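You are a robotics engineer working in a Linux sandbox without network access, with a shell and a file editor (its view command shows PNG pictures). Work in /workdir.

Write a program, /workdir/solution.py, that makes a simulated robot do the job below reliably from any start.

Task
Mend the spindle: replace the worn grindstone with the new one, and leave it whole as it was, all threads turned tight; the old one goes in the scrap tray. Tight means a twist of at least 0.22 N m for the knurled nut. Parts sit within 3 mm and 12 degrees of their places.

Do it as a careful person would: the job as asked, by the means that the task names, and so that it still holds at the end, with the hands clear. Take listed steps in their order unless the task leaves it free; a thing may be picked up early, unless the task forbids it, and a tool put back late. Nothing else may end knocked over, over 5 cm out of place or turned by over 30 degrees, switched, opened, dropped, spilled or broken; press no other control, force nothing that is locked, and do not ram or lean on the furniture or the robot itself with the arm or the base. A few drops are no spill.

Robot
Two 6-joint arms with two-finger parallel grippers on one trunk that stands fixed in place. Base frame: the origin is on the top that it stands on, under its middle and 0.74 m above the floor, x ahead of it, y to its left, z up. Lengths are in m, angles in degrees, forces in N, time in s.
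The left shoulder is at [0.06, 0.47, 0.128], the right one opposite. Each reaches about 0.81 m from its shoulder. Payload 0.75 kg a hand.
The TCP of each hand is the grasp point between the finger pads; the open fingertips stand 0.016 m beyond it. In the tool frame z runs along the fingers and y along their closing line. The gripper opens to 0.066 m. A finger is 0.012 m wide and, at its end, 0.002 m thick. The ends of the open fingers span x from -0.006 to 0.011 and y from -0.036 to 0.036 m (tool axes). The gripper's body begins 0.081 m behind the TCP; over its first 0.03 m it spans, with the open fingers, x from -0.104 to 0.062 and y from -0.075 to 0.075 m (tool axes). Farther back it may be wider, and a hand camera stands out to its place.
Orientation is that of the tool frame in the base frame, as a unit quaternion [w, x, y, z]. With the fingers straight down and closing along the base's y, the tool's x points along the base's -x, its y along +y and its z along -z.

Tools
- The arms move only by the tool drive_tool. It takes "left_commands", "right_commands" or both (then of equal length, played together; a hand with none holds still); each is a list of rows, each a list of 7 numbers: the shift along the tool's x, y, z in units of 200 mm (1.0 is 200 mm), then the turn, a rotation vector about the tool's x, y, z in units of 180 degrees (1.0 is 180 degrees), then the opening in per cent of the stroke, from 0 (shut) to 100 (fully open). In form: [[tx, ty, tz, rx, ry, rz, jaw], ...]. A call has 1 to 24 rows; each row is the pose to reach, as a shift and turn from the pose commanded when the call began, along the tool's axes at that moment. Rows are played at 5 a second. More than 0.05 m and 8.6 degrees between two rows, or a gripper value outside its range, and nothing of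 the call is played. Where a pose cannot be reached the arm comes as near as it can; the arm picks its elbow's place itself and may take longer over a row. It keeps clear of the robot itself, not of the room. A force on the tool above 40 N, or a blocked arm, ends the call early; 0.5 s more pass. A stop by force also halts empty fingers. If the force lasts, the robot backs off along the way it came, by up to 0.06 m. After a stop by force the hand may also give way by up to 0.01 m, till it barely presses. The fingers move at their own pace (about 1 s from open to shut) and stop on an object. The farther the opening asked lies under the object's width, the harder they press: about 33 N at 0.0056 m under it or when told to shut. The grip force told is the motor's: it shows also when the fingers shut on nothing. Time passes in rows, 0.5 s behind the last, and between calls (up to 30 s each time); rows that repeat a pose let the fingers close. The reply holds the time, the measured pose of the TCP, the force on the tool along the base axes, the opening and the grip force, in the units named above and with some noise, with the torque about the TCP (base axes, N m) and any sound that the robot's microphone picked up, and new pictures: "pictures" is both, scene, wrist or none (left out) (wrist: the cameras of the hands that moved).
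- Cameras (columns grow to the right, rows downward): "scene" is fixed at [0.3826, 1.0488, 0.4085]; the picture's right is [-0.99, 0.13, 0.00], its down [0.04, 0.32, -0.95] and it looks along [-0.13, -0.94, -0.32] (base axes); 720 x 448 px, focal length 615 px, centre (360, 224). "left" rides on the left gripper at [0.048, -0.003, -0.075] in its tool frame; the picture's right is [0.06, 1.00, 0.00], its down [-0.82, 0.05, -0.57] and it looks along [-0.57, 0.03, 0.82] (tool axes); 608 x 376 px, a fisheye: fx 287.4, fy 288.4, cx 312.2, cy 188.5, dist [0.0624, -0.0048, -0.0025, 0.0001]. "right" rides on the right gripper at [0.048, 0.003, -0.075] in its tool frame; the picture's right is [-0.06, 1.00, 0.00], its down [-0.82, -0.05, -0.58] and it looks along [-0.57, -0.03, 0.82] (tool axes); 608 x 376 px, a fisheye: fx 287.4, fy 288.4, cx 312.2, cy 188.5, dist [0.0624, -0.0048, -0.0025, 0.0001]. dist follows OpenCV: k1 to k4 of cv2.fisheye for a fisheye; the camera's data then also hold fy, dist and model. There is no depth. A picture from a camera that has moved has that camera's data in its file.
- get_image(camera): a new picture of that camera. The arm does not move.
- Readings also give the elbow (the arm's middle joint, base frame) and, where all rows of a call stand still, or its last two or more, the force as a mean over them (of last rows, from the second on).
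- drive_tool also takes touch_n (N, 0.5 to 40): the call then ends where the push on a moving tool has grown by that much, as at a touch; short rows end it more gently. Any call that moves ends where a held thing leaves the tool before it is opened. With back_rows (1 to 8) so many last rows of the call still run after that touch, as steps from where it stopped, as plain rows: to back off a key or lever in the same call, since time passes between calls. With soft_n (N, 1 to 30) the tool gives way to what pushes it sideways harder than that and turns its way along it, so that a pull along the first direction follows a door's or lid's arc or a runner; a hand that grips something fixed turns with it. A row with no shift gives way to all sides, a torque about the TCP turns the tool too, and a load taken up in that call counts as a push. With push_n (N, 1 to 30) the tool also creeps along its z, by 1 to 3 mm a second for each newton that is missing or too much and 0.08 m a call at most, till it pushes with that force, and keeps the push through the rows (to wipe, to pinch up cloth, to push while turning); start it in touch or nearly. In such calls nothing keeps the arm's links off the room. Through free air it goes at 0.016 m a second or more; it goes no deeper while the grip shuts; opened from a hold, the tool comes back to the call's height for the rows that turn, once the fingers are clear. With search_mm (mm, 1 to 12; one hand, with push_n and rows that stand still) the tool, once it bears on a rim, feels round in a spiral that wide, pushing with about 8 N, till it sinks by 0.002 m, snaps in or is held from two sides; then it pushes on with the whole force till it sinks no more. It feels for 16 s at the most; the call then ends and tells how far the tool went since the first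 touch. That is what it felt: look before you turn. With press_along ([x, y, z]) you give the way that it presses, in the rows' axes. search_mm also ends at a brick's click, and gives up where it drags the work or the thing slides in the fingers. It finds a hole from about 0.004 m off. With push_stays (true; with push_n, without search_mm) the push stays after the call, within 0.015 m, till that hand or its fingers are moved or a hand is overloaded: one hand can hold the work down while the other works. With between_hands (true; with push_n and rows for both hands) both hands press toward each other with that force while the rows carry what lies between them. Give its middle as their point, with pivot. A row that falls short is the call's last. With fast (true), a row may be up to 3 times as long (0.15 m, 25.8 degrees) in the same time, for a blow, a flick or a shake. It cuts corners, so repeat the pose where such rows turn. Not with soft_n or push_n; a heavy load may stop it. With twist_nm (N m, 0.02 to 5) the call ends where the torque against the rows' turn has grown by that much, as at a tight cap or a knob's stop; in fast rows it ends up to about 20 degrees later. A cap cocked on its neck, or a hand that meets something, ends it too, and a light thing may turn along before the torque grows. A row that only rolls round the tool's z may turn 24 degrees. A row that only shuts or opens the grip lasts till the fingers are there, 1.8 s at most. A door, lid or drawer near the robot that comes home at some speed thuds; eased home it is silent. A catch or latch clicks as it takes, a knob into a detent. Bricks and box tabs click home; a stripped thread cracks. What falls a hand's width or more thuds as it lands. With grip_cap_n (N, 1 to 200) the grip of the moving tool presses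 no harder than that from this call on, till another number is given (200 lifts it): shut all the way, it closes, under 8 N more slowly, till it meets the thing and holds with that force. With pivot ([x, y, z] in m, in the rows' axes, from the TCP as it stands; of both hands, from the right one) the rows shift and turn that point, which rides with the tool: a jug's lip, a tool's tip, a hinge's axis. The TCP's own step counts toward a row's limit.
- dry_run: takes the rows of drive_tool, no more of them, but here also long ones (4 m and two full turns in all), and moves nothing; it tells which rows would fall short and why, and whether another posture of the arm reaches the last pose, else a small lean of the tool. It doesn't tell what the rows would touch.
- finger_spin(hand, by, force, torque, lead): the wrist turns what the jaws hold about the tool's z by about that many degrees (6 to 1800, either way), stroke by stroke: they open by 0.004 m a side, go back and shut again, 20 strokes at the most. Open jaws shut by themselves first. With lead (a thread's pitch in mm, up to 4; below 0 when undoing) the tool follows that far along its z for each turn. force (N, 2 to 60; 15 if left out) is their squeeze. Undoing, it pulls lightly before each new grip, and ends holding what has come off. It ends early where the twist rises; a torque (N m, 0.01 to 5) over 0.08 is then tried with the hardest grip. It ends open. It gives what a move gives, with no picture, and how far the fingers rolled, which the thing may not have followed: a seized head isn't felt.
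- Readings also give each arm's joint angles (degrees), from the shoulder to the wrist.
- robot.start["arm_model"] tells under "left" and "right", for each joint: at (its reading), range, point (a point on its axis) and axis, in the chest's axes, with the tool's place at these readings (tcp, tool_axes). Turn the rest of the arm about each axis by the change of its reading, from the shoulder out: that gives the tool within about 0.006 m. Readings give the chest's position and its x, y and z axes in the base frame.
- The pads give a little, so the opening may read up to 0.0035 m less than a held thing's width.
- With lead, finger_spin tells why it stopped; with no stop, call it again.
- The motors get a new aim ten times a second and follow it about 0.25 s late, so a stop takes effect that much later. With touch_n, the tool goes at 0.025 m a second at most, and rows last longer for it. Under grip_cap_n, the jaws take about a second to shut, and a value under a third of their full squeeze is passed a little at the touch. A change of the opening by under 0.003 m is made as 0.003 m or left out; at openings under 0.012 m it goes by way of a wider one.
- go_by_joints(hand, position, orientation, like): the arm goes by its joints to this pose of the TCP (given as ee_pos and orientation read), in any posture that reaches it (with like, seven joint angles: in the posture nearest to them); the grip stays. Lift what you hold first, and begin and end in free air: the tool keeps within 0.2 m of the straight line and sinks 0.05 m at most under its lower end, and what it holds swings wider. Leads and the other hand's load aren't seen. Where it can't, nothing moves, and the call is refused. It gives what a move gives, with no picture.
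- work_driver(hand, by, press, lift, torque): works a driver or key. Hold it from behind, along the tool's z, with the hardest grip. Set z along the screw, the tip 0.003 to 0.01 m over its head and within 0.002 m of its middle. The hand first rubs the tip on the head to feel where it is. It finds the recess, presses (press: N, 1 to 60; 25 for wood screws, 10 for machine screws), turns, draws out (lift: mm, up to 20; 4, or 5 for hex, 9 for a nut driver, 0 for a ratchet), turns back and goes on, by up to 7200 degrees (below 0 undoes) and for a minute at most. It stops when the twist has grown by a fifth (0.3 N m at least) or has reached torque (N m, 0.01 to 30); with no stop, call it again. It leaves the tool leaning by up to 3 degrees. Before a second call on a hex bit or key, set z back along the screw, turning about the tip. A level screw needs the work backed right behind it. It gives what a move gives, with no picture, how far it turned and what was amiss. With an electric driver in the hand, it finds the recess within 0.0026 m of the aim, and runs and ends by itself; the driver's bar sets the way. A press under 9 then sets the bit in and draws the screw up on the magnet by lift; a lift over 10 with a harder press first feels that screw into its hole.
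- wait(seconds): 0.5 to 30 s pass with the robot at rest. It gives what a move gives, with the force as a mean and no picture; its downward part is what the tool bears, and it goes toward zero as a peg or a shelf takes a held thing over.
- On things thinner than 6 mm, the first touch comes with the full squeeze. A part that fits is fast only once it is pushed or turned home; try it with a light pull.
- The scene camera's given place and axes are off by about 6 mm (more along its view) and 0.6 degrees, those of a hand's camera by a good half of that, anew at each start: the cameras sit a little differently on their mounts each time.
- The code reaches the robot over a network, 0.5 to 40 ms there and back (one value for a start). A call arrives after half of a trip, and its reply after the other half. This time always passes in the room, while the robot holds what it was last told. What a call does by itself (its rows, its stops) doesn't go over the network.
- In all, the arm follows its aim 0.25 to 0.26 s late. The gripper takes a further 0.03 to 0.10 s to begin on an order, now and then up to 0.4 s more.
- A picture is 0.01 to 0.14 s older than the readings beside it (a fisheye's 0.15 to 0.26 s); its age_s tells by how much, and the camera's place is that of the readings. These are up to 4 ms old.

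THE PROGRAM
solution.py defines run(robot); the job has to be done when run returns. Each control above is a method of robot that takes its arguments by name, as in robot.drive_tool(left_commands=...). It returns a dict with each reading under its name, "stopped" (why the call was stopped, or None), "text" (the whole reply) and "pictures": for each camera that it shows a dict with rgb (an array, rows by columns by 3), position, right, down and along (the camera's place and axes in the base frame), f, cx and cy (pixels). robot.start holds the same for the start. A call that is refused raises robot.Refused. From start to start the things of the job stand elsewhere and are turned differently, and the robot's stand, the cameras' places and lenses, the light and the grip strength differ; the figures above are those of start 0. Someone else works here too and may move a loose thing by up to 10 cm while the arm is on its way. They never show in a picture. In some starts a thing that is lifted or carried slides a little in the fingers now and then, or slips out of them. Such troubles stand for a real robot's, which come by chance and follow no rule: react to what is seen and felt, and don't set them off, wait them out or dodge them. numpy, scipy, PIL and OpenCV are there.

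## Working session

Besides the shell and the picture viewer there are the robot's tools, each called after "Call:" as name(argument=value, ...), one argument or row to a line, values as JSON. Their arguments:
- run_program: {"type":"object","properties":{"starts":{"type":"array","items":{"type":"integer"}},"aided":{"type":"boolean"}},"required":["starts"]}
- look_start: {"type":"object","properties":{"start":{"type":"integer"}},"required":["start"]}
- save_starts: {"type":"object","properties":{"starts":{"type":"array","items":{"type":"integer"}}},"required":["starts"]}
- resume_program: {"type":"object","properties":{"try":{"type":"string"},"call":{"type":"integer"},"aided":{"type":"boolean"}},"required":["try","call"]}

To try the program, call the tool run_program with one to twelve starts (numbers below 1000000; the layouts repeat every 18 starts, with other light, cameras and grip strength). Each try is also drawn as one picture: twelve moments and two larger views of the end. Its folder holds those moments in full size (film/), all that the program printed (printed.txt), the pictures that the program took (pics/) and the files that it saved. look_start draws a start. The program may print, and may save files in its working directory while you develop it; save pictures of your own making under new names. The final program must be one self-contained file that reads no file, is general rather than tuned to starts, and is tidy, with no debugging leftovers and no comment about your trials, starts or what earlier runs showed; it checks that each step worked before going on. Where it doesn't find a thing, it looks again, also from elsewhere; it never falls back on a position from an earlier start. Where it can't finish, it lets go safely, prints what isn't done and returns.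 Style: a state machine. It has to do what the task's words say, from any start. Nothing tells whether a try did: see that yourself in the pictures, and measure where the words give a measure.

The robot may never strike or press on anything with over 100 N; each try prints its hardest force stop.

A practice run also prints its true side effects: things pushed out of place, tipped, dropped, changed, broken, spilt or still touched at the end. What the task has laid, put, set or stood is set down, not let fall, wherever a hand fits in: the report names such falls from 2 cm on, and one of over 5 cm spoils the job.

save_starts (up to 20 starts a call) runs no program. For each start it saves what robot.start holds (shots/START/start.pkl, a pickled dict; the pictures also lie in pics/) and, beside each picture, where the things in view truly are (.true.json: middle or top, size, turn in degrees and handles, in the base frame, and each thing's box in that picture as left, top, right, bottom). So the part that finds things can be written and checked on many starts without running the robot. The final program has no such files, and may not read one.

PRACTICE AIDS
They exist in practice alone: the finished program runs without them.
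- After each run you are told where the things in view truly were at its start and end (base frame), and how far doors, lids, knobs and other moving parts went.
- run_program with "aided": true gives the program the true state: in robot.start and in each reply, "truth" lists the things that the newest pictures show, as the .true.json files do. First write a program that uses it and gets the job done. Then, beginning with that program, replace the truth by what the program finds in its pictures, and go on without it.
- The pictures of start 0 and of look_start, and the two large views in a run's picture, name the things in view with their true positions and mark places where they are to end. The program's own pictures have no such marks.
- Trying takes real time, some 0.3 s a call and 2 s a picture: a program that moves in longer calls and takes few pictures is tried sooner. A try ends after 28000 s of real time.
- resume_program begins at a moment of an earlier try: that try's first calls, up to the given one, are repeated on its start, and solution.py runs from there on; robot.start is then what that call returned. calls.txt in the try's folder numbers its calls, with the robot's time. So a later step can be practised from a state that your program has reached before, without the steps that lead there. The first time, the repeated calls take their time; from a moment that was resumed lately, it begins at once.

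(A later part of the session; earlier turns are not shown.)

```bash
cd /workdir && md5sum solution.py dev/final_v1.py && cat dev/src/*.py | md5sum && wc -l solution.py && ls runs | tail -5
```

```text
ae6177e371f0b1dfc6c716647060da8f  solution.py
ae6177e371f0b1dfc6c716647060da8f  dev/final_v1.py
ae6177e371f0b1dfc6c716647060da8f  -
2150 solution.py
051_start1016
051_start1017
051_start1018
051_start1019
052_start1014
```

```bash
cd /workdir && sed -n 1,620p solution.py
```

```text
"""Change the grindstone of the spindle.

Guard, nut and flange are taken off and parked on the table, the worn stone goes into the
scrap tray, and the new stone, flange, nut and guard are fitted again.  Every move is aimed
with the hand cameras.  Lengths are in metres, joint angles in radians, other angles in
degrees, and poses are 4 x 4 matrices.
"""
from dataclasses import dataclass, field
from enum import Enum
from itertools import product

import cv2
import numpy as np
from scipy.signal import fftconvolve
from scipy.spatial.transform import Rotation


class Setback(Exception):
    """A step did not work out; it may be tried again."""


# ---------------------------------------------------------------------------------- geometry

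UP = np.array([0.0, 0.0, 1.0])


def about(axis, radians):
    """Rotation matrices about a coordinate axis (0, 1 or 2), for any array of angles."""
    i, j = (axis + 1) % 3, (axis + 2) % 3
    matrix = np.zeros(np.shape(radians) + (3, 3))
    matrix[..., axis, axis] = 1
    matrix[..., i, i] = matrix[..., j, j] = np.cos(radians)
    matrix[..., j, i] = np.sin(radians)
    matrix[..., i, j] = -np.sin(radians)
    return matrix


def frame(rotation, position):
    shape = np.broadcast_shapes(np.shape(rotation)[:-2], np.shape(position)[:-1])
    pose = np.zeros(shape + (4, 4))
    pose[..., :3, :3], pose[..., :3, 3], pose[..., 3, 3] = rotation, position, 1
    return pose


def upright(position, yaw=0.0):
    return frame(about(2, np.radians(yaw)), position)


def tipped(position, yaw, tilt):
    """A pose whose z axis leans by `tilt` toward the heading `yaw`."""
    return frame(about(2, np.radians(yaw)) @ about(1, np.radians(tilt)), position)


def tilt_of(pose):
    return np.degrees(np.arccos(np.clip(pose[..., 2, 2], -1, 1)))


def lean_of(tool):
    """Degrees by which a hand leans about its closing line."""
    return np.degrees(np.arctan2(tool[..., 2, 0], -tool[..., 2, 2]))


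def inverse(pose):
    return np.linalg.inv(pose)


def apply(pose, points):
    return points @ np.swapaxes(pose[..., :3, :3], -1, -2) + pose[..., None, :3, 3]


def raised(pose, height):
    return upright(np.multiply.outer(height, UP)) @ pose


def nudge(step):
    """The pose of a small step: a rotation vector, then a shift."""
    return frame(Rotation.from_rotvec(step[..., :3]).as_matrix(), step[..., 3:])


def step_of(pose):
    return np.r_[Rotation.from_matrix(pose[:3, :3]).as_rotvec(), pose[:3, 3]]


def spread(degrees, metres):
    """Covariance of a step, from its standard deviations."""
    return np.diag(np.r_[np.radians(degrees) * np.ones(3), metres * np.ones(3)] ** 2)


def distance(a, b):
    """Distance on the table's plane."""
    a, b = np.asarray(a), np.asarray(b)
    return np.hypot(a[..., 0] - b[..., 0], a[..., 1] - b[..., 1])


def wrapped(degrees):
    return (degrees + 180) % 360 - 180


def grid(xs, ys, z=0.0):
    """Points of a level grid, indexed [y, x]."""
    x, y = np.meshgrid(xs, ys)
    return np.dstack([x, y, np.full(x.shape, z)])


def span(half, step):
    count = int(round(half / step))
    return np.arange(-count, count + 1) * step


def heading(vector):
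    return np.degrees(np.arctan2(vector[..., 1], vector[..., 0]))


def angle_between(a, b):
    """Degrees by which the orientations of poses differ."""
    trace = (a[..., :3, :3] * b[..., :3, :3]).sum(axis=(-1, -2))
    return np.degrees(np.arccos(np.clip((trace - 1) / 2, -1, 1)))


def hand_pose(point, yaw, lean, at=np.zeros(3)):
    """Tool pose with the fingers down and the place `at` of the tool frame at `point`.

    The hand leans about its closing line, the wrist moving toward the heading `yaw`."""
    return tipped(point, yaw, np.add(lean, 180)) @ upright(-np.asarray(at))


# -------------------------------------------------------------------------------- kinematics

UPPER_ARM, FOREARM, WRIST_TO_TCP = np.hypot(0.06, 0.3), 0.3, 0.2
ELBOW_BEND = np.arctan2(0.06, 0.3)


def elbow_of(shoulder, q):
    link = about(2, q[..., 0]) @ about(1, q[..., 1] + ELBOW_BEND)
    return shoulder + UPPER_ARM * link[..., 2]


def pose_of(shoulder, q):
    forearm = about(2, q[..., 0]) @ about(1, q[..., 1] + q[..., 2])
    tool = forearm @ about(2, q[..., 3]) @ about(1, q[..., 4]) @ about(2, q[..., 5])
    wrist = elbow_of(shoulder, q) + FOREARM * forearm[..., 2]
    return frame(tool, wrist + WRIST_TO_TCP * tool[..., 2])


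def joints_of(shoulder, pose):
    """Elbow-up joint angles for tool poses; the arm is stretched where they are too far."""
    x, y, z = np.moveaxis(pose[..., :3, 3] - WRIST_TO_TCP * pose[..., :3, 2] - shoulder, -1, 0)
    cosine = (x * x + y * y + z * z - UPPER_ARM ** 2 - FOREARM ** 2) / (2 * UPPER_ARM * FOREARM)
    elbow = np.arccos(np.clip(cosine, -1, 1))
    swing = np.arctan2(y, x)
    tip = np.arctan2(np.hypot(x, y), z) - np.arctan2(FOREARM * np.sin(elbow),
                                                     UPPER_ARM + FOREARM * np.cos(elbow))
    w = np.swapaxes(about(2, swing) @ about(1, tip + elbow), -1, -2) @ pose[..., :3, :3]
    return np.stack([swing, tip - ELBOW_BEND, elbow + ELBOW_BEND,
                     np.arctan2(w[..., 1, 2], w[..., 0, 2]),
                     np.arccos(np.clip(w[..., 2, 2], -1, 1)),
                     np.arctan2(w[..., 2, 1], -w[..., 2, 0])], axis=-1)


# ---------------------------------------------------------------------------------- pictures

PINHOLE = (1 / 3, 2 / 15, 17 / 315, 62 / 2835)      # a plain lens in the fisheye's terms


def camera_pose(picture):
    u, _, v = np.linalg.svd(np.array([picture['right'], picture['down'], picture['along']]).T)
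    return frame(u @ v, np.array(picture['position']))


def blur(image, sigma):
    return cv2.GaussianBlur(image.astype(np.float32), (0, 0), sigma)


def slopes(image):
    return (cv2.Sobel(image, cv2.CV_32F, 1, 0, scale=1 / 8),
            cv2.Sobel(image, cv2.CV_32F, 0, 1, scale=1 / 8))


def sample(image, pixels, border=cv2.BORDER_REPLICATE):
    """Interpolated values of an image at an array of pixel positions."""
    flat = pixels.reshape(len(pixels), -1, 2).astype(np.float32)
    values = cv2.remap(image, flat, None, cv2.INTER_LINEAR, borderMode=border)
    return values.reshape(pixels.shape[:-1] + image.shape[2:])


def morphed(image, operation, size):
    disc = cv2.getStructuringElement(cv2.MORPH_ELLIPSE, (size, size))
    return cv2.morphologyEx(image, operation, disc)


def colour_share(rgb, colour):
    """How clearly pixels have a colour, from 0 to 1."""
    r, g, b = np.moveaxis(rgb, -1, 0)
    excess = {'red': r - np.maximum(g, b) - np.maximum(g - b, 0),
              'pink': 2.7 * (r - g - np.maximum(g - b, 0)),
              'yellow': np.minimum(r, g) - b - 0.3 * abs(r - g),
              'blue': 0.88 * b - r}[colour]
    return np.clip((excess / (rgb.max(axis=-1) + 15) - 0.1) / 0.15, 0, 1).astype(np.float32)


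def camera_tint(picture):
    """The colour cast of a hand camera, from the grey fingers in its lower corners."""
    colour = picture['rgb'][-46:-6, np.r_[10:110, -110:-10]].mean(axis=(0, 1)) + 1
    return colour / colour.max()


class Photo:
    """A picture, with the camera's pose and the pixels that the fingers leave free."""

    def __init__(self, picture, pose, tint=1.0):
        self.pose = pose
        self.focus = np.array([picture['f'], picture.get('fy', picture['f'])])
        self.middle = np.array([picture['cx'], picture['cy']])
        self.bend = np.r_[picture.get('dist', PINHOLE)[::-1], 1]
        self.rgb = blur(np.minimum(picture['rgb'] / tint, 255), 0.8)
        self.slopes = slopes(blur(self.rgb, 1))
        self.free = np.zeros(self.rgb.shape[:2], np.float32)
        self.free[4:-4, 4:-4] = 1
        grey = self.rgb.mean(axis=2)
        slope = np.linalg.norm(np.dstack(slopes(self.rgb)), axis=2)
        self.grain = 1 + 1.5 * float(np.percentile(slope[grey >= np.median(grey)], 35))

    def pixels(self, points):
        x, y, z = np.tensordot(self.pose[:3, :3].T, points - self.pose[:3, 3], (1, -1))
        radius = np.sqrt(x * x + y * y) + 1e-12
        angle = np.minimum(np.arctan2(radius, z), 1.5)
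        scale = angle * np.polyval(self.bend, angle * angle) / radius
        return np.stack([x * scale, y * scale], axis=-1) * self.focus + self.middle

    def shows(self, pixels):
        return sample(self.free, pixels, cv2.BORDER_CONSTANT) > 0.5

    def eye(self, pose):
        """The camera's place in the frame of a pose."""
        return (inverse(pose) @ self.pose)[..., :3, 3]

    def pixel_size(self, point):
        return np.linalg.norm(point - self.pose[:3, 3]) / self.focus[0]


# An outline is an array of edge points: position, direction of the edge, and contrast
# (1 where the thing is known to be darker than what lies around it, else 0).

def circle(radius, z, count=48, centre=(0, 0), contrast=0):
    angle = np.linspace(0, 2 * np.pi, count, endpoint=False)
    c, s, one = np.cos(angle), np.sin(angle), np.ones(count)
    return np.c_[centre[0] + radius * c, centre[1] + radius * s, z * one, -s, c, 0 * one,
                 contrast * one]


def segment(start, end, count, contrast=0):
    way = np.subtract(end, start)
    points = start + np.outer((np.arange(count) + 0.5) / count, way)
    return np.c_[points, np.tile(np.r_[way / np.linalg.norm(way), contrast], (count, 1))]


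def project(photo, outline, pose):
    """Pixel positions of an outline and its outward normals in the picture."""
    pixels = photo.pixels(apply(pose, outline[:, :3]))
    along = photo.pixels(apply(pose, outline[:, :3] + 1e-4 * outline[:, 3:6])) - pixels
    along /= np.linalg.norm(along, axis=1, keepdims=True)
    return pixels, np.c_[-along[:, 1], along[:, 0]]


def edge_strength(change, contrast):
    """Strength of colour changes across edges (axes: edge point, trial, colour)."""
    signed = np.maximum(change.sum(axis=-1), 0) / np.sqrt(3)
    return np.where(contrast[:, None] > 0, signed, np.linalg.norm(change, axis=-1))


def best_shift(photo, pixels, normals, contrast, reach):
    """The shift in pixels that lays the most outline points on edges."""
    shifts = grid(span(reach, 1), span(reach, 1))[..., :2].reshape(-1, 2)
    across, down = (sample(slope, pixels[:, None] + shifts) for slope in photo.slopes)
    change = across * normals[:, None, :1] + down * normals[:, None, 1:]
    askew = np.linalg.norm(across * normals[:, None, 1:] - down * normals[:, None, :1], axis=-1)
    strength = edge_strength(change, contrast)
    score = (strength / (strength + 2 * askew + 2 * photo.grain)).mean(axis=0)
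    return shifts[np.argmax(score * (1 - 0.1 * (shifts ** 2).sum(axis=1) / reach ** 2))]


def nearest_edges(photo, pixels, normals, contrast, reach):
    """For each outline point: how far along its normal an edge lies, and how clear it is."""
    steps = span(reach + 1, 0.5)
    line = pixels[:, None] + steps[:, None] * normals[:, None]
    aside = 1.2 * normals[:, None, ::-1] * [1, -1]
    profile = sum(sample(photo.rgb, line + k * aside) for k in (-1, 0, 1)) / 3
    strength = edge_strength((profile[:, 3:] - profile[:, :-3]) / 1.5, contrast)
    steps = steps[:-3] + 0.75
    left, mid, right = strength[:, :-2], strength[:, 1:-1], strength[:, 2:]
    peaks = mid * (mid >= left) * (mid >= right)
    pick = np.arange(len(pixels)), np.argmax(peaks * np.exp(-(steps[1:-1] / reach) ** 2), axis=1)
    a, b, c = left[pick], mid[pick], right[pick]
    offset = steps[1:-1][pick[1]] + 0.25 * np.clip((c - a) / (2 * b - a - c + 1e-6), -1, 1)
    return offset, np.clip(peaks[pick] / photo.grain - 0.7, 0, 1.5) / 1.5


@dataclass
class Fit:
    pose: np.ndarray
    step: np.ndarray
    cov: np.ndarray
    match: np.ndarray
    shown: np.ndarray

    def quality(self, which=slice(None)):
        return self.match[which].sum() / max(self.shown[which].sum(), 8)


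def align(photo, outline, pose, cov, search=0, pieces=1, start=np.zeros(6)):
    """Move `pose` by a step of prior covariance `cov` till the outline lies on edges.

    With `search`, each of the outline's `pieces` is first sought within so many pixels."""
    step, prior, contrast = start, np.linalg.inv(cov), outline[:, 6]
    posterior = cov

    def linearised():
        at = photo.pixels(apply(pose @ nudge(step + 1e-5 * np.eye(7, 6, -1)), outline[:, :3]))
        return at[0], np.moveaxis(at[1:] - at[0], 0, -1) / 1e-5

    def solve(targets, normals, weight, slack):
        nonlocal step, posterior
        for _ in range(4):
            pixels, jacobian = linearised()
            miss = ((targets - pixels) * normals).sum(axis=1)
            rows = np.einsum('ni,nij->nj', normals, jacobian)
            trust = weight / (1 + (miss / slack) ** 2)
            posterior = np.linalg.inv(prior + rows.T @ (trust[:, None] * rows))
            step = step + posterior @ (rows.T @ (trust * miss) - prior @ step)
        return miss

    if search:
        pixels, normals = project(photo, outline, pose @ nudge(step))
        shown = photo.shows(pixels)
        for piece in np.array_split(np.arange(len(outline)), pieces):
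            used = piece[shown[piece]]
            if len(used):
                pixels[piece] += best_shift(photo, pixels[used], normals[used], contrast[used],
                                            search)
        solve(pixels, normals, shown / 4, 50)
    for reach in (5, 3.5, 2.5, 2):
        pixels, normals = project(photo, outline, pose @ nudge(step))
        shown = photo.shows(pixels)
        offset, clarity = nearest_edges(photo, pixels, normals, contrast, reach)
        miss = solve(pixels + offset[:, None] * normals, normals, clarity * shown, reach / 3)
    return Fit(pose @ nudge(step), step, posterior, clarity * shown * (abs(miss) < 1), shown)


# ------------------------------------------------------------------- the things and their looks

FINGERTIP = 0.016               # beyond the TCP
PAD_MIDDLE = 0.0025             # along the tool's x
FINGER_HALF = 0.005
FULL_OPENING = 0.066
YAWS, LEANS = np.arange(-180, 180, 10), np.arange(-20, 41, 5)   # of the hand
STANDING = 10                   # up to this tilt a part counts as upright
CORNERS = np.array([[-1, -1], [1, -1], [1, 1], [-1, 1]])
PLATE_HALF, PLATE_TOP = np.array([0.0788, 0.0636]), 0.012
SCREW_PLACE = np.array([0.0664, 0.0513])
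REST_MIDDLE, REST_HALF, REST_TOP = np.array([0, -0.0465]), np.array([0.0132, 0.0115]), 0.063
COLUMN_RADIUS, COLUMN_TOP = 0.027, 0.061    # the stone lies on it
SHAFT_RADIUS, SHAFT_TOP = 0.006, 0.1115
GUARD_GAP = 59                  # half the angle of its open side
TRAY_HALF, TRAY_RIM, TRAY_FLOOR = np.array([0.065, 0.055]), 0.022, 0.004
LEAFLET_HALF, LEAFLET_TOP, LEAFLET_SLOPE = np.array([0.21, 0.0965]), 0.265, 2.0


@dataclass(eq=False)
class Part:
    """A round part of the spindle.  Its own frame has the origin in the middle of its foot."""
    name: str
    tiers: tuple                # radius, bottom and top of its cylinders, from the foot up
    rings: tuple                # radius and height of the circles that show from above,
    steps: tuple                # of those that show only on the near side,
    under: tuple                # and of those that show from other sides
    colour: tuple               # colour of its top, and the radius and height at which it shows
    surfaces: tuple             # what tells its tiers from the table however it lies
    bite: float                 # how far the fingertips go below its top
    opening: float              # of the fingers, before they shut on it
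    seat: float                 # height of its foot on the spindle
    tilts: tuple                # at which it may come to rest after a fall
    topple: float = 50.0        # from a smaller tilt it falls back on its foot
    faintest: float = 0.22      # the least score of its rings in a photo
    place: str = 'spindle'      # or 'table', 'hand', 'tray', 'lost'
    foot: np.ndarray = field(default_factory=lambda: np.zeros(3))
    yaw: float = 0.0            # the guard is open toward its -y
    tumble: np.ndarray = None   # its whole pose, where it does not stand upright
    home: np.ndarray = None     # the pose in which it, or the worn stone, sat on the spindle
    stance: np.ndarray = None   # and the pose of the hand that held it there
    relays: int = 0             # how often it was set down for a new grip
    tried: tuple = ()           # the grips with which taking it has failed

    @property
    def radius(self):
        return max(self.tiers)[0]

    @property
    def height(self):
        return self.tiers[-1][2]

    @property
    def width(self):
        return 2 * self.tiers[-1][0]

    @property
    def tight_opening(self):
        """The least opening with which the fingers go round it however it lies."""
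        return min((2 * self.radius if self.flat else self.width) + 0.012, FULL_OPENING)

    @property
    def flat(self):
        return self.height < self.radius

    @property
    def tumbled(self):
        return self.tumble is not None

    @property
    def pose(self):
        return self.tumble if self.tumbled else upright(self.foot, self.yaw)

    @property
    def middle(self):
        return apply(self.pose, [self.height / 2 * UP])[0]

    @property
    def relay_cost(self):
        """What it costs to set it down for a new grip, against the awkwardness of poses."""
        return 8.0 * (1 + 2 * self.relays)

    def put(self, pose):
        """Note the pose in which it has been found or left."""
        self.foot, self.yaw = pose[:3, 3], heading(pose[:3, 0])
        self.tumble = pose if tilt_of(pose) > STANDING else None

    def outline(self, circles=()):
        circles += self.rings + self.steps
        return np.vstack([circle(radius, z, 16 + int(1500 * radius)) for radius, z in circles])

    def edges(self, eye):
        """All of its outline that shows from a point of its own frame."""
        edges = [self.outline(self.under)]
        for radius, bottom, top in self.tiers:
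            cosine = radius / distance(eye, [0, 0])
            for side in (-1, 1) if cosine < 0.7 else ():
                angle = np.radians(heading(eye)) + side * np.arccos(cosine)
                x, y = radius * np.cos(angle), radius * np.sin(angle)
                edges.append(segment([x, y, bottom], [x, y, top], int((top - bottom) / 0.003) + 1))
        return unhidden(np.vstack(edges), eye, self.tiers)

    def hull(self):
        """Points on the rims of its cylinders."""
        return np.vstack([circle(r, z, 16)[:, :3] for r, *ends in self.tiers for z in ends])

    def grounded(self, poses):
        """Poses raised or lowered till it touches the table."""
        return raised(poses, -apply(poses, self.hull())[..., 2].min(axis=-1))

    def rests(self, point, tilt, step):
        """Poses in which it rests at a tilt over a point, for headings `step` degrees apart."""
        poses = tipped(np.zeros(3), np.arange(0, 360, step if tilt % 180 else 360), tilt)
        return upright(point) @ self.grounded(poses @ upright(-self.height / 2 * UP))

    def grip(self, foot, yaw, lean, bite=None):
        """The tool pose in which the middle of the pads meets it, where it stands upright."""
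        tilt = np.radians(lean)
        depth = ((bite or self.bite) - FINGER_HALF * abs(np.sin(tilt))) / 2
        beyond = depth / np.maximum(np.cos(tilt), 0.5)
        pad = np.multiply.outer(FINGERTIP - beyond, UP) + [PAD_MIDDLE, 0, 0]
        return hand_pose(foot + np.multiply.outer(self.height - depth, UP), yaw, lean, pad)

    def over(self, grip):
        """The tool pose from which the fingers come straight down to a grip."""
        return raised(grip, 0.025 if self.tumbled else self.bite + 0.006)

    def approach(self, grip):
        """The tool pose from which it is first seen on the way to a grip."""
        if self.tumbled:
            return self.over(grip) @ upright(-0.04 * UP)
        return raised(self.over(grip), 0.04)

    def tumbled_grips(self):
        """Tool poses for taking it by its higher end, indexed [lean, yaw]."""
        leans = np.c_[span(90 if self.flat else 80, 5)]
        if tilt_of(self.pose) < 105:
            return self.pose @ self.grip(np.zeros(3), YAWS, leans)
        over = tipped(self.height * UP, 0, 180)
        return self.pose @ over @ self.grip(np.zeros(3), YAWS, leans, self.height - 0.003)


def spindle_parts():
    """The stack from the bottom up, and the new stone."""
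    circles = (0.029, 0.0201, 0.0067)
    stone = dict(tiers=((0.029, 0, 0.025),), rings=tuple((r, 0.025) for r in circles), steps=(),
                 under=tuple((r, 0) for r in circles), bite=0.018, opening=FULL_OPENING,
                 seat=COLUMN_TOP, tilts=(0, 20, 45, 65, 90))
    return (Part('worn stone', colour=None, surfaces=('speckled',), faintest=0.12, **stone),
            Part('flange', tiers=((0.02, 0, 0.0047), (0.0135, 0.0047, 0.014)),
                 rings=((0.02, 0.0045), (0.0135, 0.0133), (0.0066, 0.014)),
                 steps=((0.0135, 0.0057),), under=((0.02, 0), (0.0066, 0)), colour=None,
                 surfaces=(), bite=0.007, opening=0.036, seat=0.086,
                 tilts=(0, 25, 50, 130, 155, 180), topple=60),
            Part('nut', tiers=((0.012, 0, 0.0035), (0.0167, 0.0035, 0.014)),
                 rings=((0.0167, 0.014), (0.0063, 0.014)), steps=(),
                 under=((0.0167, 0.0035), (0.012, 0.0035), (0.012, 0), (0.0063, 0)),
                 colour=('yellow', 0.012, 0.014), surfaces=('yellow', 'yellow'), bite=0.01,
                 opening=0.048, seat=0.1, tilts=(0, 25, 50, 90, 130, 155, 180)),
            Part('guard', tiers=((0.038, 0, 0.112), (0.013, 0.112, 0.135)),
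                 rings=((0.0385, 0.1112), (0.013, 0.1336)), steps=((0.013, 0.1172),),
                 under=((0.038, 0),), colour=('red', 0.028, 0.115), surfaces=('red', 'black'),
                 bite=0.0145, opening=0.048, seat=PLATE_TOP, tilts=(0, 25, 50, 68, 80, 90),
                 topple=8),
            Part('new stone', colour=('blue', 0.015, 0.025), surfaces=('pink',), place='lost',
                 **stone))


def finger_corners(width, side):
    """Corners of a finger's end in the tool frame, from its back round the tip to its pad."""
    y = width / 2 + 0.0003
    return np.array([[0.013, y + 0.008, -0.005], [0.0081, y + 0.0016, FINGERTIP],
                     [0.0081, y, FINGERTIP], [-0.002, y, FINGERTIP],
                     [-0.0055, y, -0.005]]) * [1, side, 1]


def finger_outline():
    edges = []
    for side in (-1, 1):
        corners = finger_corners(FULL_OPENING, side)[::side]
        for a, b in (corners[0:2], corners[3:5], corners[1:3] if side < 0 else corners[2:4]):
            edges.append(segment(a + (b - a) / 10, b - (b - a) / 10, 14, contrast=1))
    return np.vstack(edges)


def mask_fingers(photo, width):
    """Mark the fingers in a photo whose pose is given in the tool frame."""
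    height, breadth = photo.free.shape
    for side in (-1, 1):
        corners = finger_corners(width, side)
        corners[[0, 4]] += 2 * (corners[[0, 4]] - corners[[1, 3]])
        edge = photo.pixels(corners)
        border = 0 if side < 0 else breadth
        shape = np.int32(np.r_[edge, [[edge[4, 0], height], [border, height],
                                      [border, min(edge[0, 1], edge[1, 1] + 15)]]])
        cv2.fillPoly(photo.free, [shape], 0)
        cv2.polylines(photo.free, [shape], True, 0, 7)


def mask_part(photo, part, pose):
    shape = cv2.convexHull(np.int32(photo.pixels(apply(pose, part.hull()))))
    cv2.fillPoly(photo.free, [shape], 0)
    cv2.polylines(photo.free, [shape], True, 0, 15)


def unhidden(outline, eye, tiers):
    """The points of an outline that no cylinder (radius, bottom, top) on its axis hides."""
    points = outline[:, :3]
    sight = eye - points
    nearest = -(points * sight)[:, :2].sum(axis=1) / (sight[:, :2] ** 2).sum(axis=1)
    hidden, own = np.zeros(len(points), bool), distance(points, [0, 0])
    for radius, bottom, top in tiers:
        levels = np.c_[[bottom + 0.0015, top - 0.0015]]
        enter, leave = np.sort((levels - points[:, 2]) / sight[:, 2], axis=0)
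        share = np.clip(nearest, np.maximum(enter, 0), leave)
        passing = distance(points + share[:, None] * sight, [0, 0])
        hidden |= (leave > 0) & (passing < np.clip(own - 1e-5, radius - 1e-5, radius + 0.001))
    return outline[~hidden]


def ring_map(photo, points, cell, radii):
    """How well circles of these radii round each point of a level grid lie on edges."""
    pixels = photo.pixels(points)
    across, down = slopes(blur(sample(photo.rgb, pixels), 0.9))
    floor = (2 * photo.grain) ** 2
    weight = photo.shows(pixels) / ((across ** 2 + down ** 2).sum(axis=2) + floor)
    directions = ((across + 1j * down) ** 2).sum(axis=2) * weight
    maps = []
    for radius in radii:
        x, y, _ = np.moveaxis(grid(*[span(radius + 3 * cell, cell)] * 2), -1, 0)
        band = np.exp(-0.5 * ((np.hypot(x, y) - radius) / max(0.7 * cell, 0.02 * radius)) ** 2)
        kernel = np.complex64(band / band.sum() * np.exp(-2j * np.arctan2(y, x)))
        maps.append(fftconvolve(directions, kernel, 'same').real)
    return maps


def shows_colour(photo, part, poses):
    """Share of the visible top that has the part's colour, or none if the part has none."""
    name, radius, height = part.colour or (None, 0.8 * part.rings[1][0], part.height)
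    pixels = photo.pixels(apply(poses, circle(radius, height, 16)[:, :3]))
    rgb, shown = sample(photo.rgb, pixels), photo.shows(pixels)
    if name:
        share = colour_share(rgb, name)
    else:
        share = np.min([1 - colour_share(rgb, other) for other in ('red', 'blue')], axis=0)
    return (share * shown).sum(axis=-1) / np.maximum(shown.sum(axis=-1), 8)


def part_guesses(photo, part, near, reach, count=4):
    """Likely poses of a part that stands at the height of `near`, the best first."""
    cell = np.clip(photo.pixel_size(near + part.height * UP), 0.0006, 0.0014)
    offsets = span(reach + part.radius, cell)
    feet = grid(offsets, offsets) + near
    maps = []
    for height in {z for _, z in part.rings}:
        maps += ring_map(photo, feet + height * UP, cell, [r for r, z in part.rings if z == height])
    score = np.exp(np.log(np.maximum(maps, 0.03)).mean(axis=0)).astype(np.float32)
    peaks = (score == cv2.dilate(score, np.ones((9, 9)))) & (score > 0.07)
    peaks &= distance(feet, near) <= reach
    if not peaks.any():
        return []
    poses = upright(feet[peaks])
    score = score[peaks] * shows_colour(photo, part, poses)
    return [(score[k], poses[k]) for k in np.argsort(-score)[:count] if score[k] > 0.05]


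def fit_part(photo, part, pose, cov, search=0):
    """Refine the pose of a part, with `cov` for its top.  Returns it and a quality up to 1."""
    shaft = ((SHAFT_RADIUS, 0, SHAFT_TOP - pose[2, 3]),) if part.place == 'spindle' else ()
    outline = unhidden(part.outline(), photo.eye(pose), part.tiers + shaft)
    outline[:, 2] -= part.height
    top = upright(part.height * UP)
```

Call:
run_program(
  starts=[1020,1021,1022,1023,1024,1025,1026,1027,1028,1029,1030,1031],
)

```text
start 1020: the program ran to its end; ended at 628 s after 533 calls; force stops 0; side effects: none; picture: runs/053_start1020/film.png
truly, at the start (base frame, m): new grindstone middle [0.115, 0.068, 0.013], turned -106.0 degrees; clamp flange middle [0.247, 0.177, 0.093], turned -135.0 degrees; knurled nut middle [0.247, 0.177, 0.107], turned -135.0 degrees; wheel guard middle [0.248, 0.177, 0.08], turned -135.0 degrees; worn grindstone middle [0.247, 0.177, 0.074], turned -135.0 degrees; scrap tray top [0.453, 0.396, 0.004], turned -135.0 degrees; scrap tray middle [0.453, 0.396, 0.011], turned -135.0 degrees; leaflet middle [0.46, 0.069, 0.133], turned -116.0 degrees
truly, at the end (base frame, m): new grindstone middle [0.247, 0.177, 0.074], turned -165.0 degrees; clamp flange middle [0.248, 0.177, 0.093], turned -136.0 degrees; knurled nut middle [0.247, 0.177, 0.107], turned -72.0 degrees; wheel guard middle [0.248, 0.177, 0.08], turned -135.0 degrees; worn grindstone middle [0.453, 0.394, 0.017], turned -55.0 degrees; scrap tray top [0.453, 0.396, 0.004], turned -135.0 degrees; scrap tray middle [0.453, 0.396, 0.011], turned -135.0 degrees

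start 1021: the program ran to its end; ended at 793 s after 691 calls; force stops 0; side effects: none; picture: runs/053_start1021/film.png
truly, at the start (base frame, m): new grindstone middle [0.198, 0.14, 0.013], turned 20.0 degrees; clamp flange middle [0.177, -0.035, 0.093], turned 135.0 degrees; knurled nut middle [0.177, -0.035, 0.107], turned 135.0 degrees; wheel guard middle [0.177, -0.036, 0.08], turned 135.0 degrees; worn grindstone middle [0.177, -0.035, 0.074], turned 135.0 degrees; scrap tray top [0.396, -0.24, 0.004], turned 135.0 degrees; scrap tray middle [0.396, -0.24, 0.011], turned 135.0 degrees; leaflet middle [-0.107, -0.167, 0.133], turned 139.0 degrees
truly, at the end (base frame, m): new grindstone middle [0.177, -0.036, 0.074], turned 51.0 degrees; clamp flange middle [0.177, -0.036, 0.093], turned 106.0 degrees; knurled nut middle [0.177, -0.035, 0.107], turned -114.0 degrees; wheel guard middle [0.177, -0.036, 0.08], turned 133.0 degrees; worn grindstone middle [0.395, -0.244, 0.017], turned 167.0 degrees; scrap tray top [0.396, -0.24, 0.004], turned 135.0 degrees; scrap tray middle [0.396, -0.24, 0.011], turned 135.0 degrees
Trouble while trying to tighten the nut: the nut took only 0.31 N m

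start 1022: the program ran to its end; ended at 687 s after 618 calls; force stops 0; side effects: none; picture: runs/053_start1022/film.png
truly, at the start (base frame, m): new grindstone middle [0.108, -0.063, 0.013], turned -173.0 degrees; clamp flange middle [0.247, 0.177, 0.093], turned -135.0 degrees; knurled nut middle [0.247, 0.177, 0.107], turned -135.0 degrees; wheel guard middle [0.248, 0.177, 0.08], turned -135.0 degrees; worn grindstone middle [0.247, 0.177, 0.074], turned -135.0 degrees; scrap tray top [0.453, 0.396, 0.004], turned -135.0 degrees; scrap tray middle [0.453, 0.396, 0.011], turned -135.0 degrees
truly, at the end (base frame, m): new grindstone middle [0.247, 0.177, 0.074], turned -173.0 degrees; clamp flange middle [0.248, 0.176, 0.093], turned 125.0 degrees; knurled nut middle [0.247, 0.177, 0.107], turned -8.0 degrees; wheel guard middle [0.248, 0.177, 0.08], turned -135.0 degrees; worn grindstone middle [0.452, 0.393, 0.017], turned -85.0 degrees; scrap tray top [0.453, 0.396, 0.004], turned -135.0 degrees; scrap tray middle [0.453, 0.396, 0.011], turned -135.0 degrees
Trouble while trying to tighten the nut: the nut took only 0.30 N m
Trouble while trying to tighten the nut: the nut took only 0.34 N m

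start 1023: the program ran to its end; ended at 799 s after 596 calls; force stops 0; side effects: none; picture: runs/053_start1023/film.png
truly, at the start (base frame, m): new grindstone middle [0.091, 0.278, 0.013], turned -117.0 degrees; clamp flange middle [0.15, 0.1, 0.093], turned 90.0 degrees; knurled nut middle [0.15, 0.1, 0.107], turned 90.0 degrees; wheel guard middle [0.15, 0.1, 0.08], turned 90.0 degrees; worn grindstone middle [0.15, 0.1, 0.074], turned 90.0 degrees; scrap tray top [0.16, -0.2, 0.004], turned 90.0 degrees; scrap tray middle [0.16, -0.2, 0.011], turned 90.0 degrees
truly, at the end (base frame, m): new grindstone middle [0.15, 0.1, 0.074], turned -107.0 degrees; clamp flange middle [0.15, 0.1, 0.093], turned 128.0 degrees; knurled nut middle [0.15, 0.1, 0.107], turned -160.0 degrees; wheel guard middle [0.15, 0.1, 0.08], turned 92.0 degrees; worn grindstone middle [0.15, -0.196, 0.017], turned 21.0 degrees; scrap tray top [0.16, -0.2, 0.004], turned 90.0 degrees; scrap tray middle [0.16, -0.2, 0.011], turned 90.0 degrees

start 1024: the program ran to its end; ended at 107 s after 88 calls; force stops 0; side effects: none; picture: runs/053_start1024/film.png
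truly, at the start (base frame, m): new grindstone middle [0.069, 0.082, 0.013], turned 17.0 degrees; clamp flange middle [0.247, 0.177, 0.093], turned -135.0 degrees; knurled nut middle [0.247, 0.177, 0.107], turned -135.0 degrees; wheel guard middle [0.248, 0.177, 0.08], turned -135.0 degrees; worn grindstone middle [0.247, 0.177, 0.074], turned -135.0 degrees; scrap tray top [0.453, 0.396, 0.004], turned -135.0 degrees; scrap tray middle [0.453, 0.396, 0.011], turned -135.0 degrees; leaflet middle [0.453, 0.085, 0.133], turned -128.0 degrees
truly, at the end (base frame, m): new grindstone middle [0.069, 0.082, 0.013], turned 17.0 degrees; clamp flange middle [0.247, 0.177, 0.093], turned -135.0 degrees; knurled nut middle [0.247, 0.177, 0.107], turned -135.0 degrees; wheel guard middle [0.167, 0.342, 0.068], turned -86.0 degrees; worn grindstone middle [0.247, 0.177, 0.074], turned -135.0 degrees; scrap tray top [0.453, 0.396, 0.004], turned -135.0 degrees; scrap tray middle [0.453, 0.396, 0.011], turned -135.0 degrees; leaflet middle [0.453, 0.085, 0.133], turned -128.0 degrees
Trouble while trying to unscrew the nut: the fingers have not closed on the nut
Trouble while trying to unscrew the nut: the fingers have not closed on the nut
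Trouble while trying to unscrew the nut: the fingers have not closed on the nut
Trouble while trying to unscrew the nut: the fingers have not closed on the nut
Trouble while trying to unscrew the nut: the fingers have not closed on the nut
Trouble while trying to unscrew the nut: the fingers have not closed on the nut
Not done: unscrew the nut; take off the flange; put the worn stone in the scrap tray; fit the new stone; fit the flange; start the nut on its thread; run the nut down; tighten the nut; fit the guard; check that all is in place

start 1025: the program ran to its end; ended at 709 s after 578 calls; force stops 0; side effects: none; picture: runs/053_start1025/film.png
truly, at the start (base frame, m): new grindstone middle [0.073, 0.101, 0.013], turned -167.0 degrees; clamp flange middle [0.247, -0.106, 0.093], turned 135.0 degrees; wheel guard middle [0.247, -0.106, 0.08], turned 135.0 degrees; worn grindstone middle [0.247, -0.106, 0.074], turned 135.0 degrees; scrap tray top [0.481, -0.301, 0.004], turned 127.0 degrees; leaflet middle [0.174, -0.282, 0.133], turned 149.0 degrees; scrap tray middle [0.481, -0.301, 0.011], turned 127.0 degrees
truly, at the end (base frame, m): new grindstone middle [0.247, -0.106, 0.074], turned -56.0 degrees; clamp flange middle [0.247, -0.106, 0.093], turned 133.0 degrees; knurled nut middle [0.247, -0.106, 0.107], turned -101.0 degrees; wheel guard middle [0.247, -0.106, 0.08], turned 136.0 degrees; worn grindstone middle [0.481, -0.296, 0.017], turned 95.0 degrees; scrap tray top [0.482, -0.3, 0.004], turned 127.0 degrees; leaflet middle [0.174, -0.282, 0.133], turned 149.0 degrees; scrap tray middle [0.482, -0.3, 0.011], turned 127.0 degrees
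Trouble while trying to unscrew the nut: the right arm did not get there: stopped in row 1 (right hand): the held thing left the tool; the commanded pose is now the measured one
Trouble while trying to tighten the nut: the nut took only 0.28 N m

start 1026: the program ran to its end; ended at 589 s after 523 calls; force stops 0; side effects: none; picture: runs/053_start1026/film.png
truly, at the start (base frame, m): new grindstone middle [0.165, 0.057, 0.013], turned 56.0 degrees; clamp flange middle [0.247, 0.177, 0.093], turned -135.0 degrees; wheel guard middle [0.248, 0.177, 0.08], turned -135.0 degrees; worn grindstone middle [0.247, 0.177, 0.074], turned -135.0 degrees; scrap tray top [0.453, 0.396, 0.004], turned -135.0 degrees; scrap tray middle [0.453, 0.396, 0.011], turned -135.0 degrees; leaflet middle [0.398, 0.029, 0.133], turned -136.0 degrees
truly, at the end (base frame, m): new grindstone middle [0.247, 0.177, 0.074], turned 6.0 degrees; clamp flange middle [0.248, 0.177, 0.093], turned -135.0 degrees; wheel guard middle [0.248, 0.177, 0.08], turned -135.0 degrees; worn grindstone middle [0.453, 0.397, 0.017], turned -95.0 degrees; scrap tray top [0.453, 0.396, 0.004], turned -135.0 degrees; scrap tray middle [0.453, 0.396, 0.011], turned -135.0 degrees
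Trouble while trying to tighten the nut: the nut took only 0.33 N m

start 1027: the program ran to its end; ended at 593 s after 511 calls; force stops 0; side effects: none; picture: runs/053_start1027/film.png
truly, at the start (base frame, m): new grindstone middle [0.23, 0.049, 0.013], turned -135.0 degrees; clamp flange middle [0.177, 0.177, 0.093], turned -135.0 degrees; knurled nut middle [0.177, 0.177, 0.107], turned -135.0 degrees; wheel guard middle [0.177, 0.177, 0.08], turned -135.0 degrees; worn grindstone middle [0.177, 0.177, 0.074], turned -135.0 degrees; scrap tray top [0.382, 0.396, 0.004], turned -135.0 degrees; scrap tray middle [0.382, 0.396, 0.011], turned -135.0 degrees; leaflet middle [0.289, -0.129, 0.133], turned -140.0 degrees
truly, at the end (base frame, m): new grindstone middle [0.177, 0.177, 0.074], turned -36.0 degrees; clamp flange middle [0.176, 0.176, 0.093], turned -166.0 degrees; knurled nut middle [0.177, 0.177, 0.107], turned -24.0 degrees; wheel guard middle [0.177, 0.177, 0.08], turned -136.0 degrees; worn grindstone middle [0.382, 0.397, 0.017], turned -74.0 degrees; scrap tray top [0.382, 0.396, 0.004], turned -135.0 degrees; scrap tray middle [0.382, 0.396, 0.011], turned -135.0 degrees; leaflet middle [0.289, -0.129, 0.133], turned -140.0 degrees

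start 1028: the program ran to its end; ended at 620 s after 544 calls; force stops 0; side effects: none; picture: runs/053_start1028/film.png
truly, at the start (base frame, m): new grindstone middle [0.192, 0.027, 0.013], turned 18.0 degrees; clamp flange middle [0.247, 0.177, 0.093], turned -135.0 degrees; wheel guard middle [0.248, 0.177, 0.08], turned -135.0 degrees; worn grindstone middle [0.247, 0.177, 0.074], turned -135.0 degrees; scrap tray top [0.453, 0.396, 0.004], turned -135.0 degrees; scrap tray middle [0.453, 0.396, 0.011], turned -135.0 degrees
truly, at the end (base frame, m): new grindstone middle [0.248, 0.177, 0.074], turned -73.0 degrees; clamp flange middle [0.248, 0.176, 0.093], turned -136.0 degrees; wheel guard middle [0.248, 0.177, 0.08], turned -136.0 degrees; worn grindstone middle [0.451, 0.394, 0.017], turned -85.0 degrees; scrap tray top [0.453, 0.396, 0.004], turned -135.0 degrees; scrap tray middle [0.453, 0.396, 0.011], turned -135.0 degrees
Trouble while trying to tighten the nut: the nut took only 0.36 N m

start 1029: the program ran to its end; ended at 877 s after 655 calls; force stops 0; side effects: none; picture: runs/053_start1029/film.png
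truly, at the start (base frame, m): new grindstone middle [0.183, 0.276, 0.013], turned -14.0 degrees; clamp flange middle [0.15, 0.0, 0.093], turned 90.0 degrees; knurled nut middle [0.15, 0.0, 0.107], turned 90.0 degrees; wheel guard middle [0.15, 0.0, 0.08], turned 90.0 degrees; worn grindstone middle [0.15, 0.0, 0.074], turned 90.0 degrees; scrap tray top [0.16, -0.3, 0.004], turned 90.0 degrees; scrap tray middle [0.16, -0.3, 0.011], turned 90.0 degrees
truly, at the end (base frame, m): new grindstone middle [0.15, 0.0, 0.074], turned 15.0 degrees; clamp flange middle [0.15, 0.0, 0.093], turned 130.0 degrees; knurled nut middle [0.15, 0.0, 0.107], turned -175.0 degrees; wheel guard middle [0.15, 0.0, 0.08], turned 94.0 degrees; worn grindstone middle [0.158, -0.297, 0.017], turned -70.0 degrees; scrap tray top [0.16, -0.3, 0.004], turned 90.0 degrees; scrap tray middle [0.16, -0.3, 0.011], turned 90.0 degrees

start 1030: the program ran to its end; ended at 820 s after 626 calls; force stops 0; side effects: none; picture: runs/053_start1030/film.png
truly, at the start (base frame, m): new grindstone middle [0.169, 0.275, 0.013], turned -93.0 degrees; clamp flange middle [0.15, 0.1, 0.093], turned 90.0 degrees; wheel guard middle [0.15, 0.1, 0.08], turned 90.0 degrees; worn grindstone middle [0.15, 0.1, 0.074], turned 90.0 degrees; scrap tray top [0.16, -0.2, 0.004], turned 90.0 degrees; scrap tray middle [0.16, -0.2, 0.011], turned 90.0 degrees
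truly, at the end (base frame, m): new grindstone middle [0.15, 0.1, 0.074], turned -134.0 degrees; clamp flange middle [0.15, 0.099, 0.093], turned 92.0 degrees; wheel guard middle [0.15, 0.1, 0.08], turned 91.0 degrees; worn grindstone middle [0.164, -0.197, 0.017], turned -30.0 degrees; scrap tray top [0.16, -0.2, 0.004], turned 90.0 degrees; scrap tray middle [0.16, -0.2, 0.011], turned 90.0 degrees

start 1031: the program ran to its end; ended at 621 s after 550 calls; force stops 0; side effects: none; picture: runs/053_start1031/film.png
truly, at the start (base frame, m): new grindstone middle [0.115, 0.082, 0.013], turned 161.0 degrees; clamp flange middle [0.247, 0.177, 0.093], turned -135.0 degrees; wheel guard middle [0.248, 0.177, 0.08], turned -135.0 degrees; worn grindstone middle [0.247, 0.177, 0.074], turned -135.0 degrees; scrap tray top [0.453, 0.396, 0.004], turned -135.0 degrees; scrap tray middle [0.453, 0.396, 0.011], turned -135.0 degrees
truly, at the end (base frame, m): new grindstone middle [0.248, 0.177, 0.074], turned 82.0 degrees; clamp flange middle [0.248, 0.177, 0.093], turned -157.0 degrees; wheel guard middle [0.248, 0.177, 0.08], turned -137.0 degrees; worn grindstone middle [0.452, 0.397, 0.017], turned -95.0 degrees; scrap tray top [0.453, 0.396, 0.004], turned -135.0 degrees; scrap tray middle [0.453, 0.396, 0.011], turned -135.0 degrees
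Trouble while trying to tighten the nut: the nut took only 0.31 N m
```

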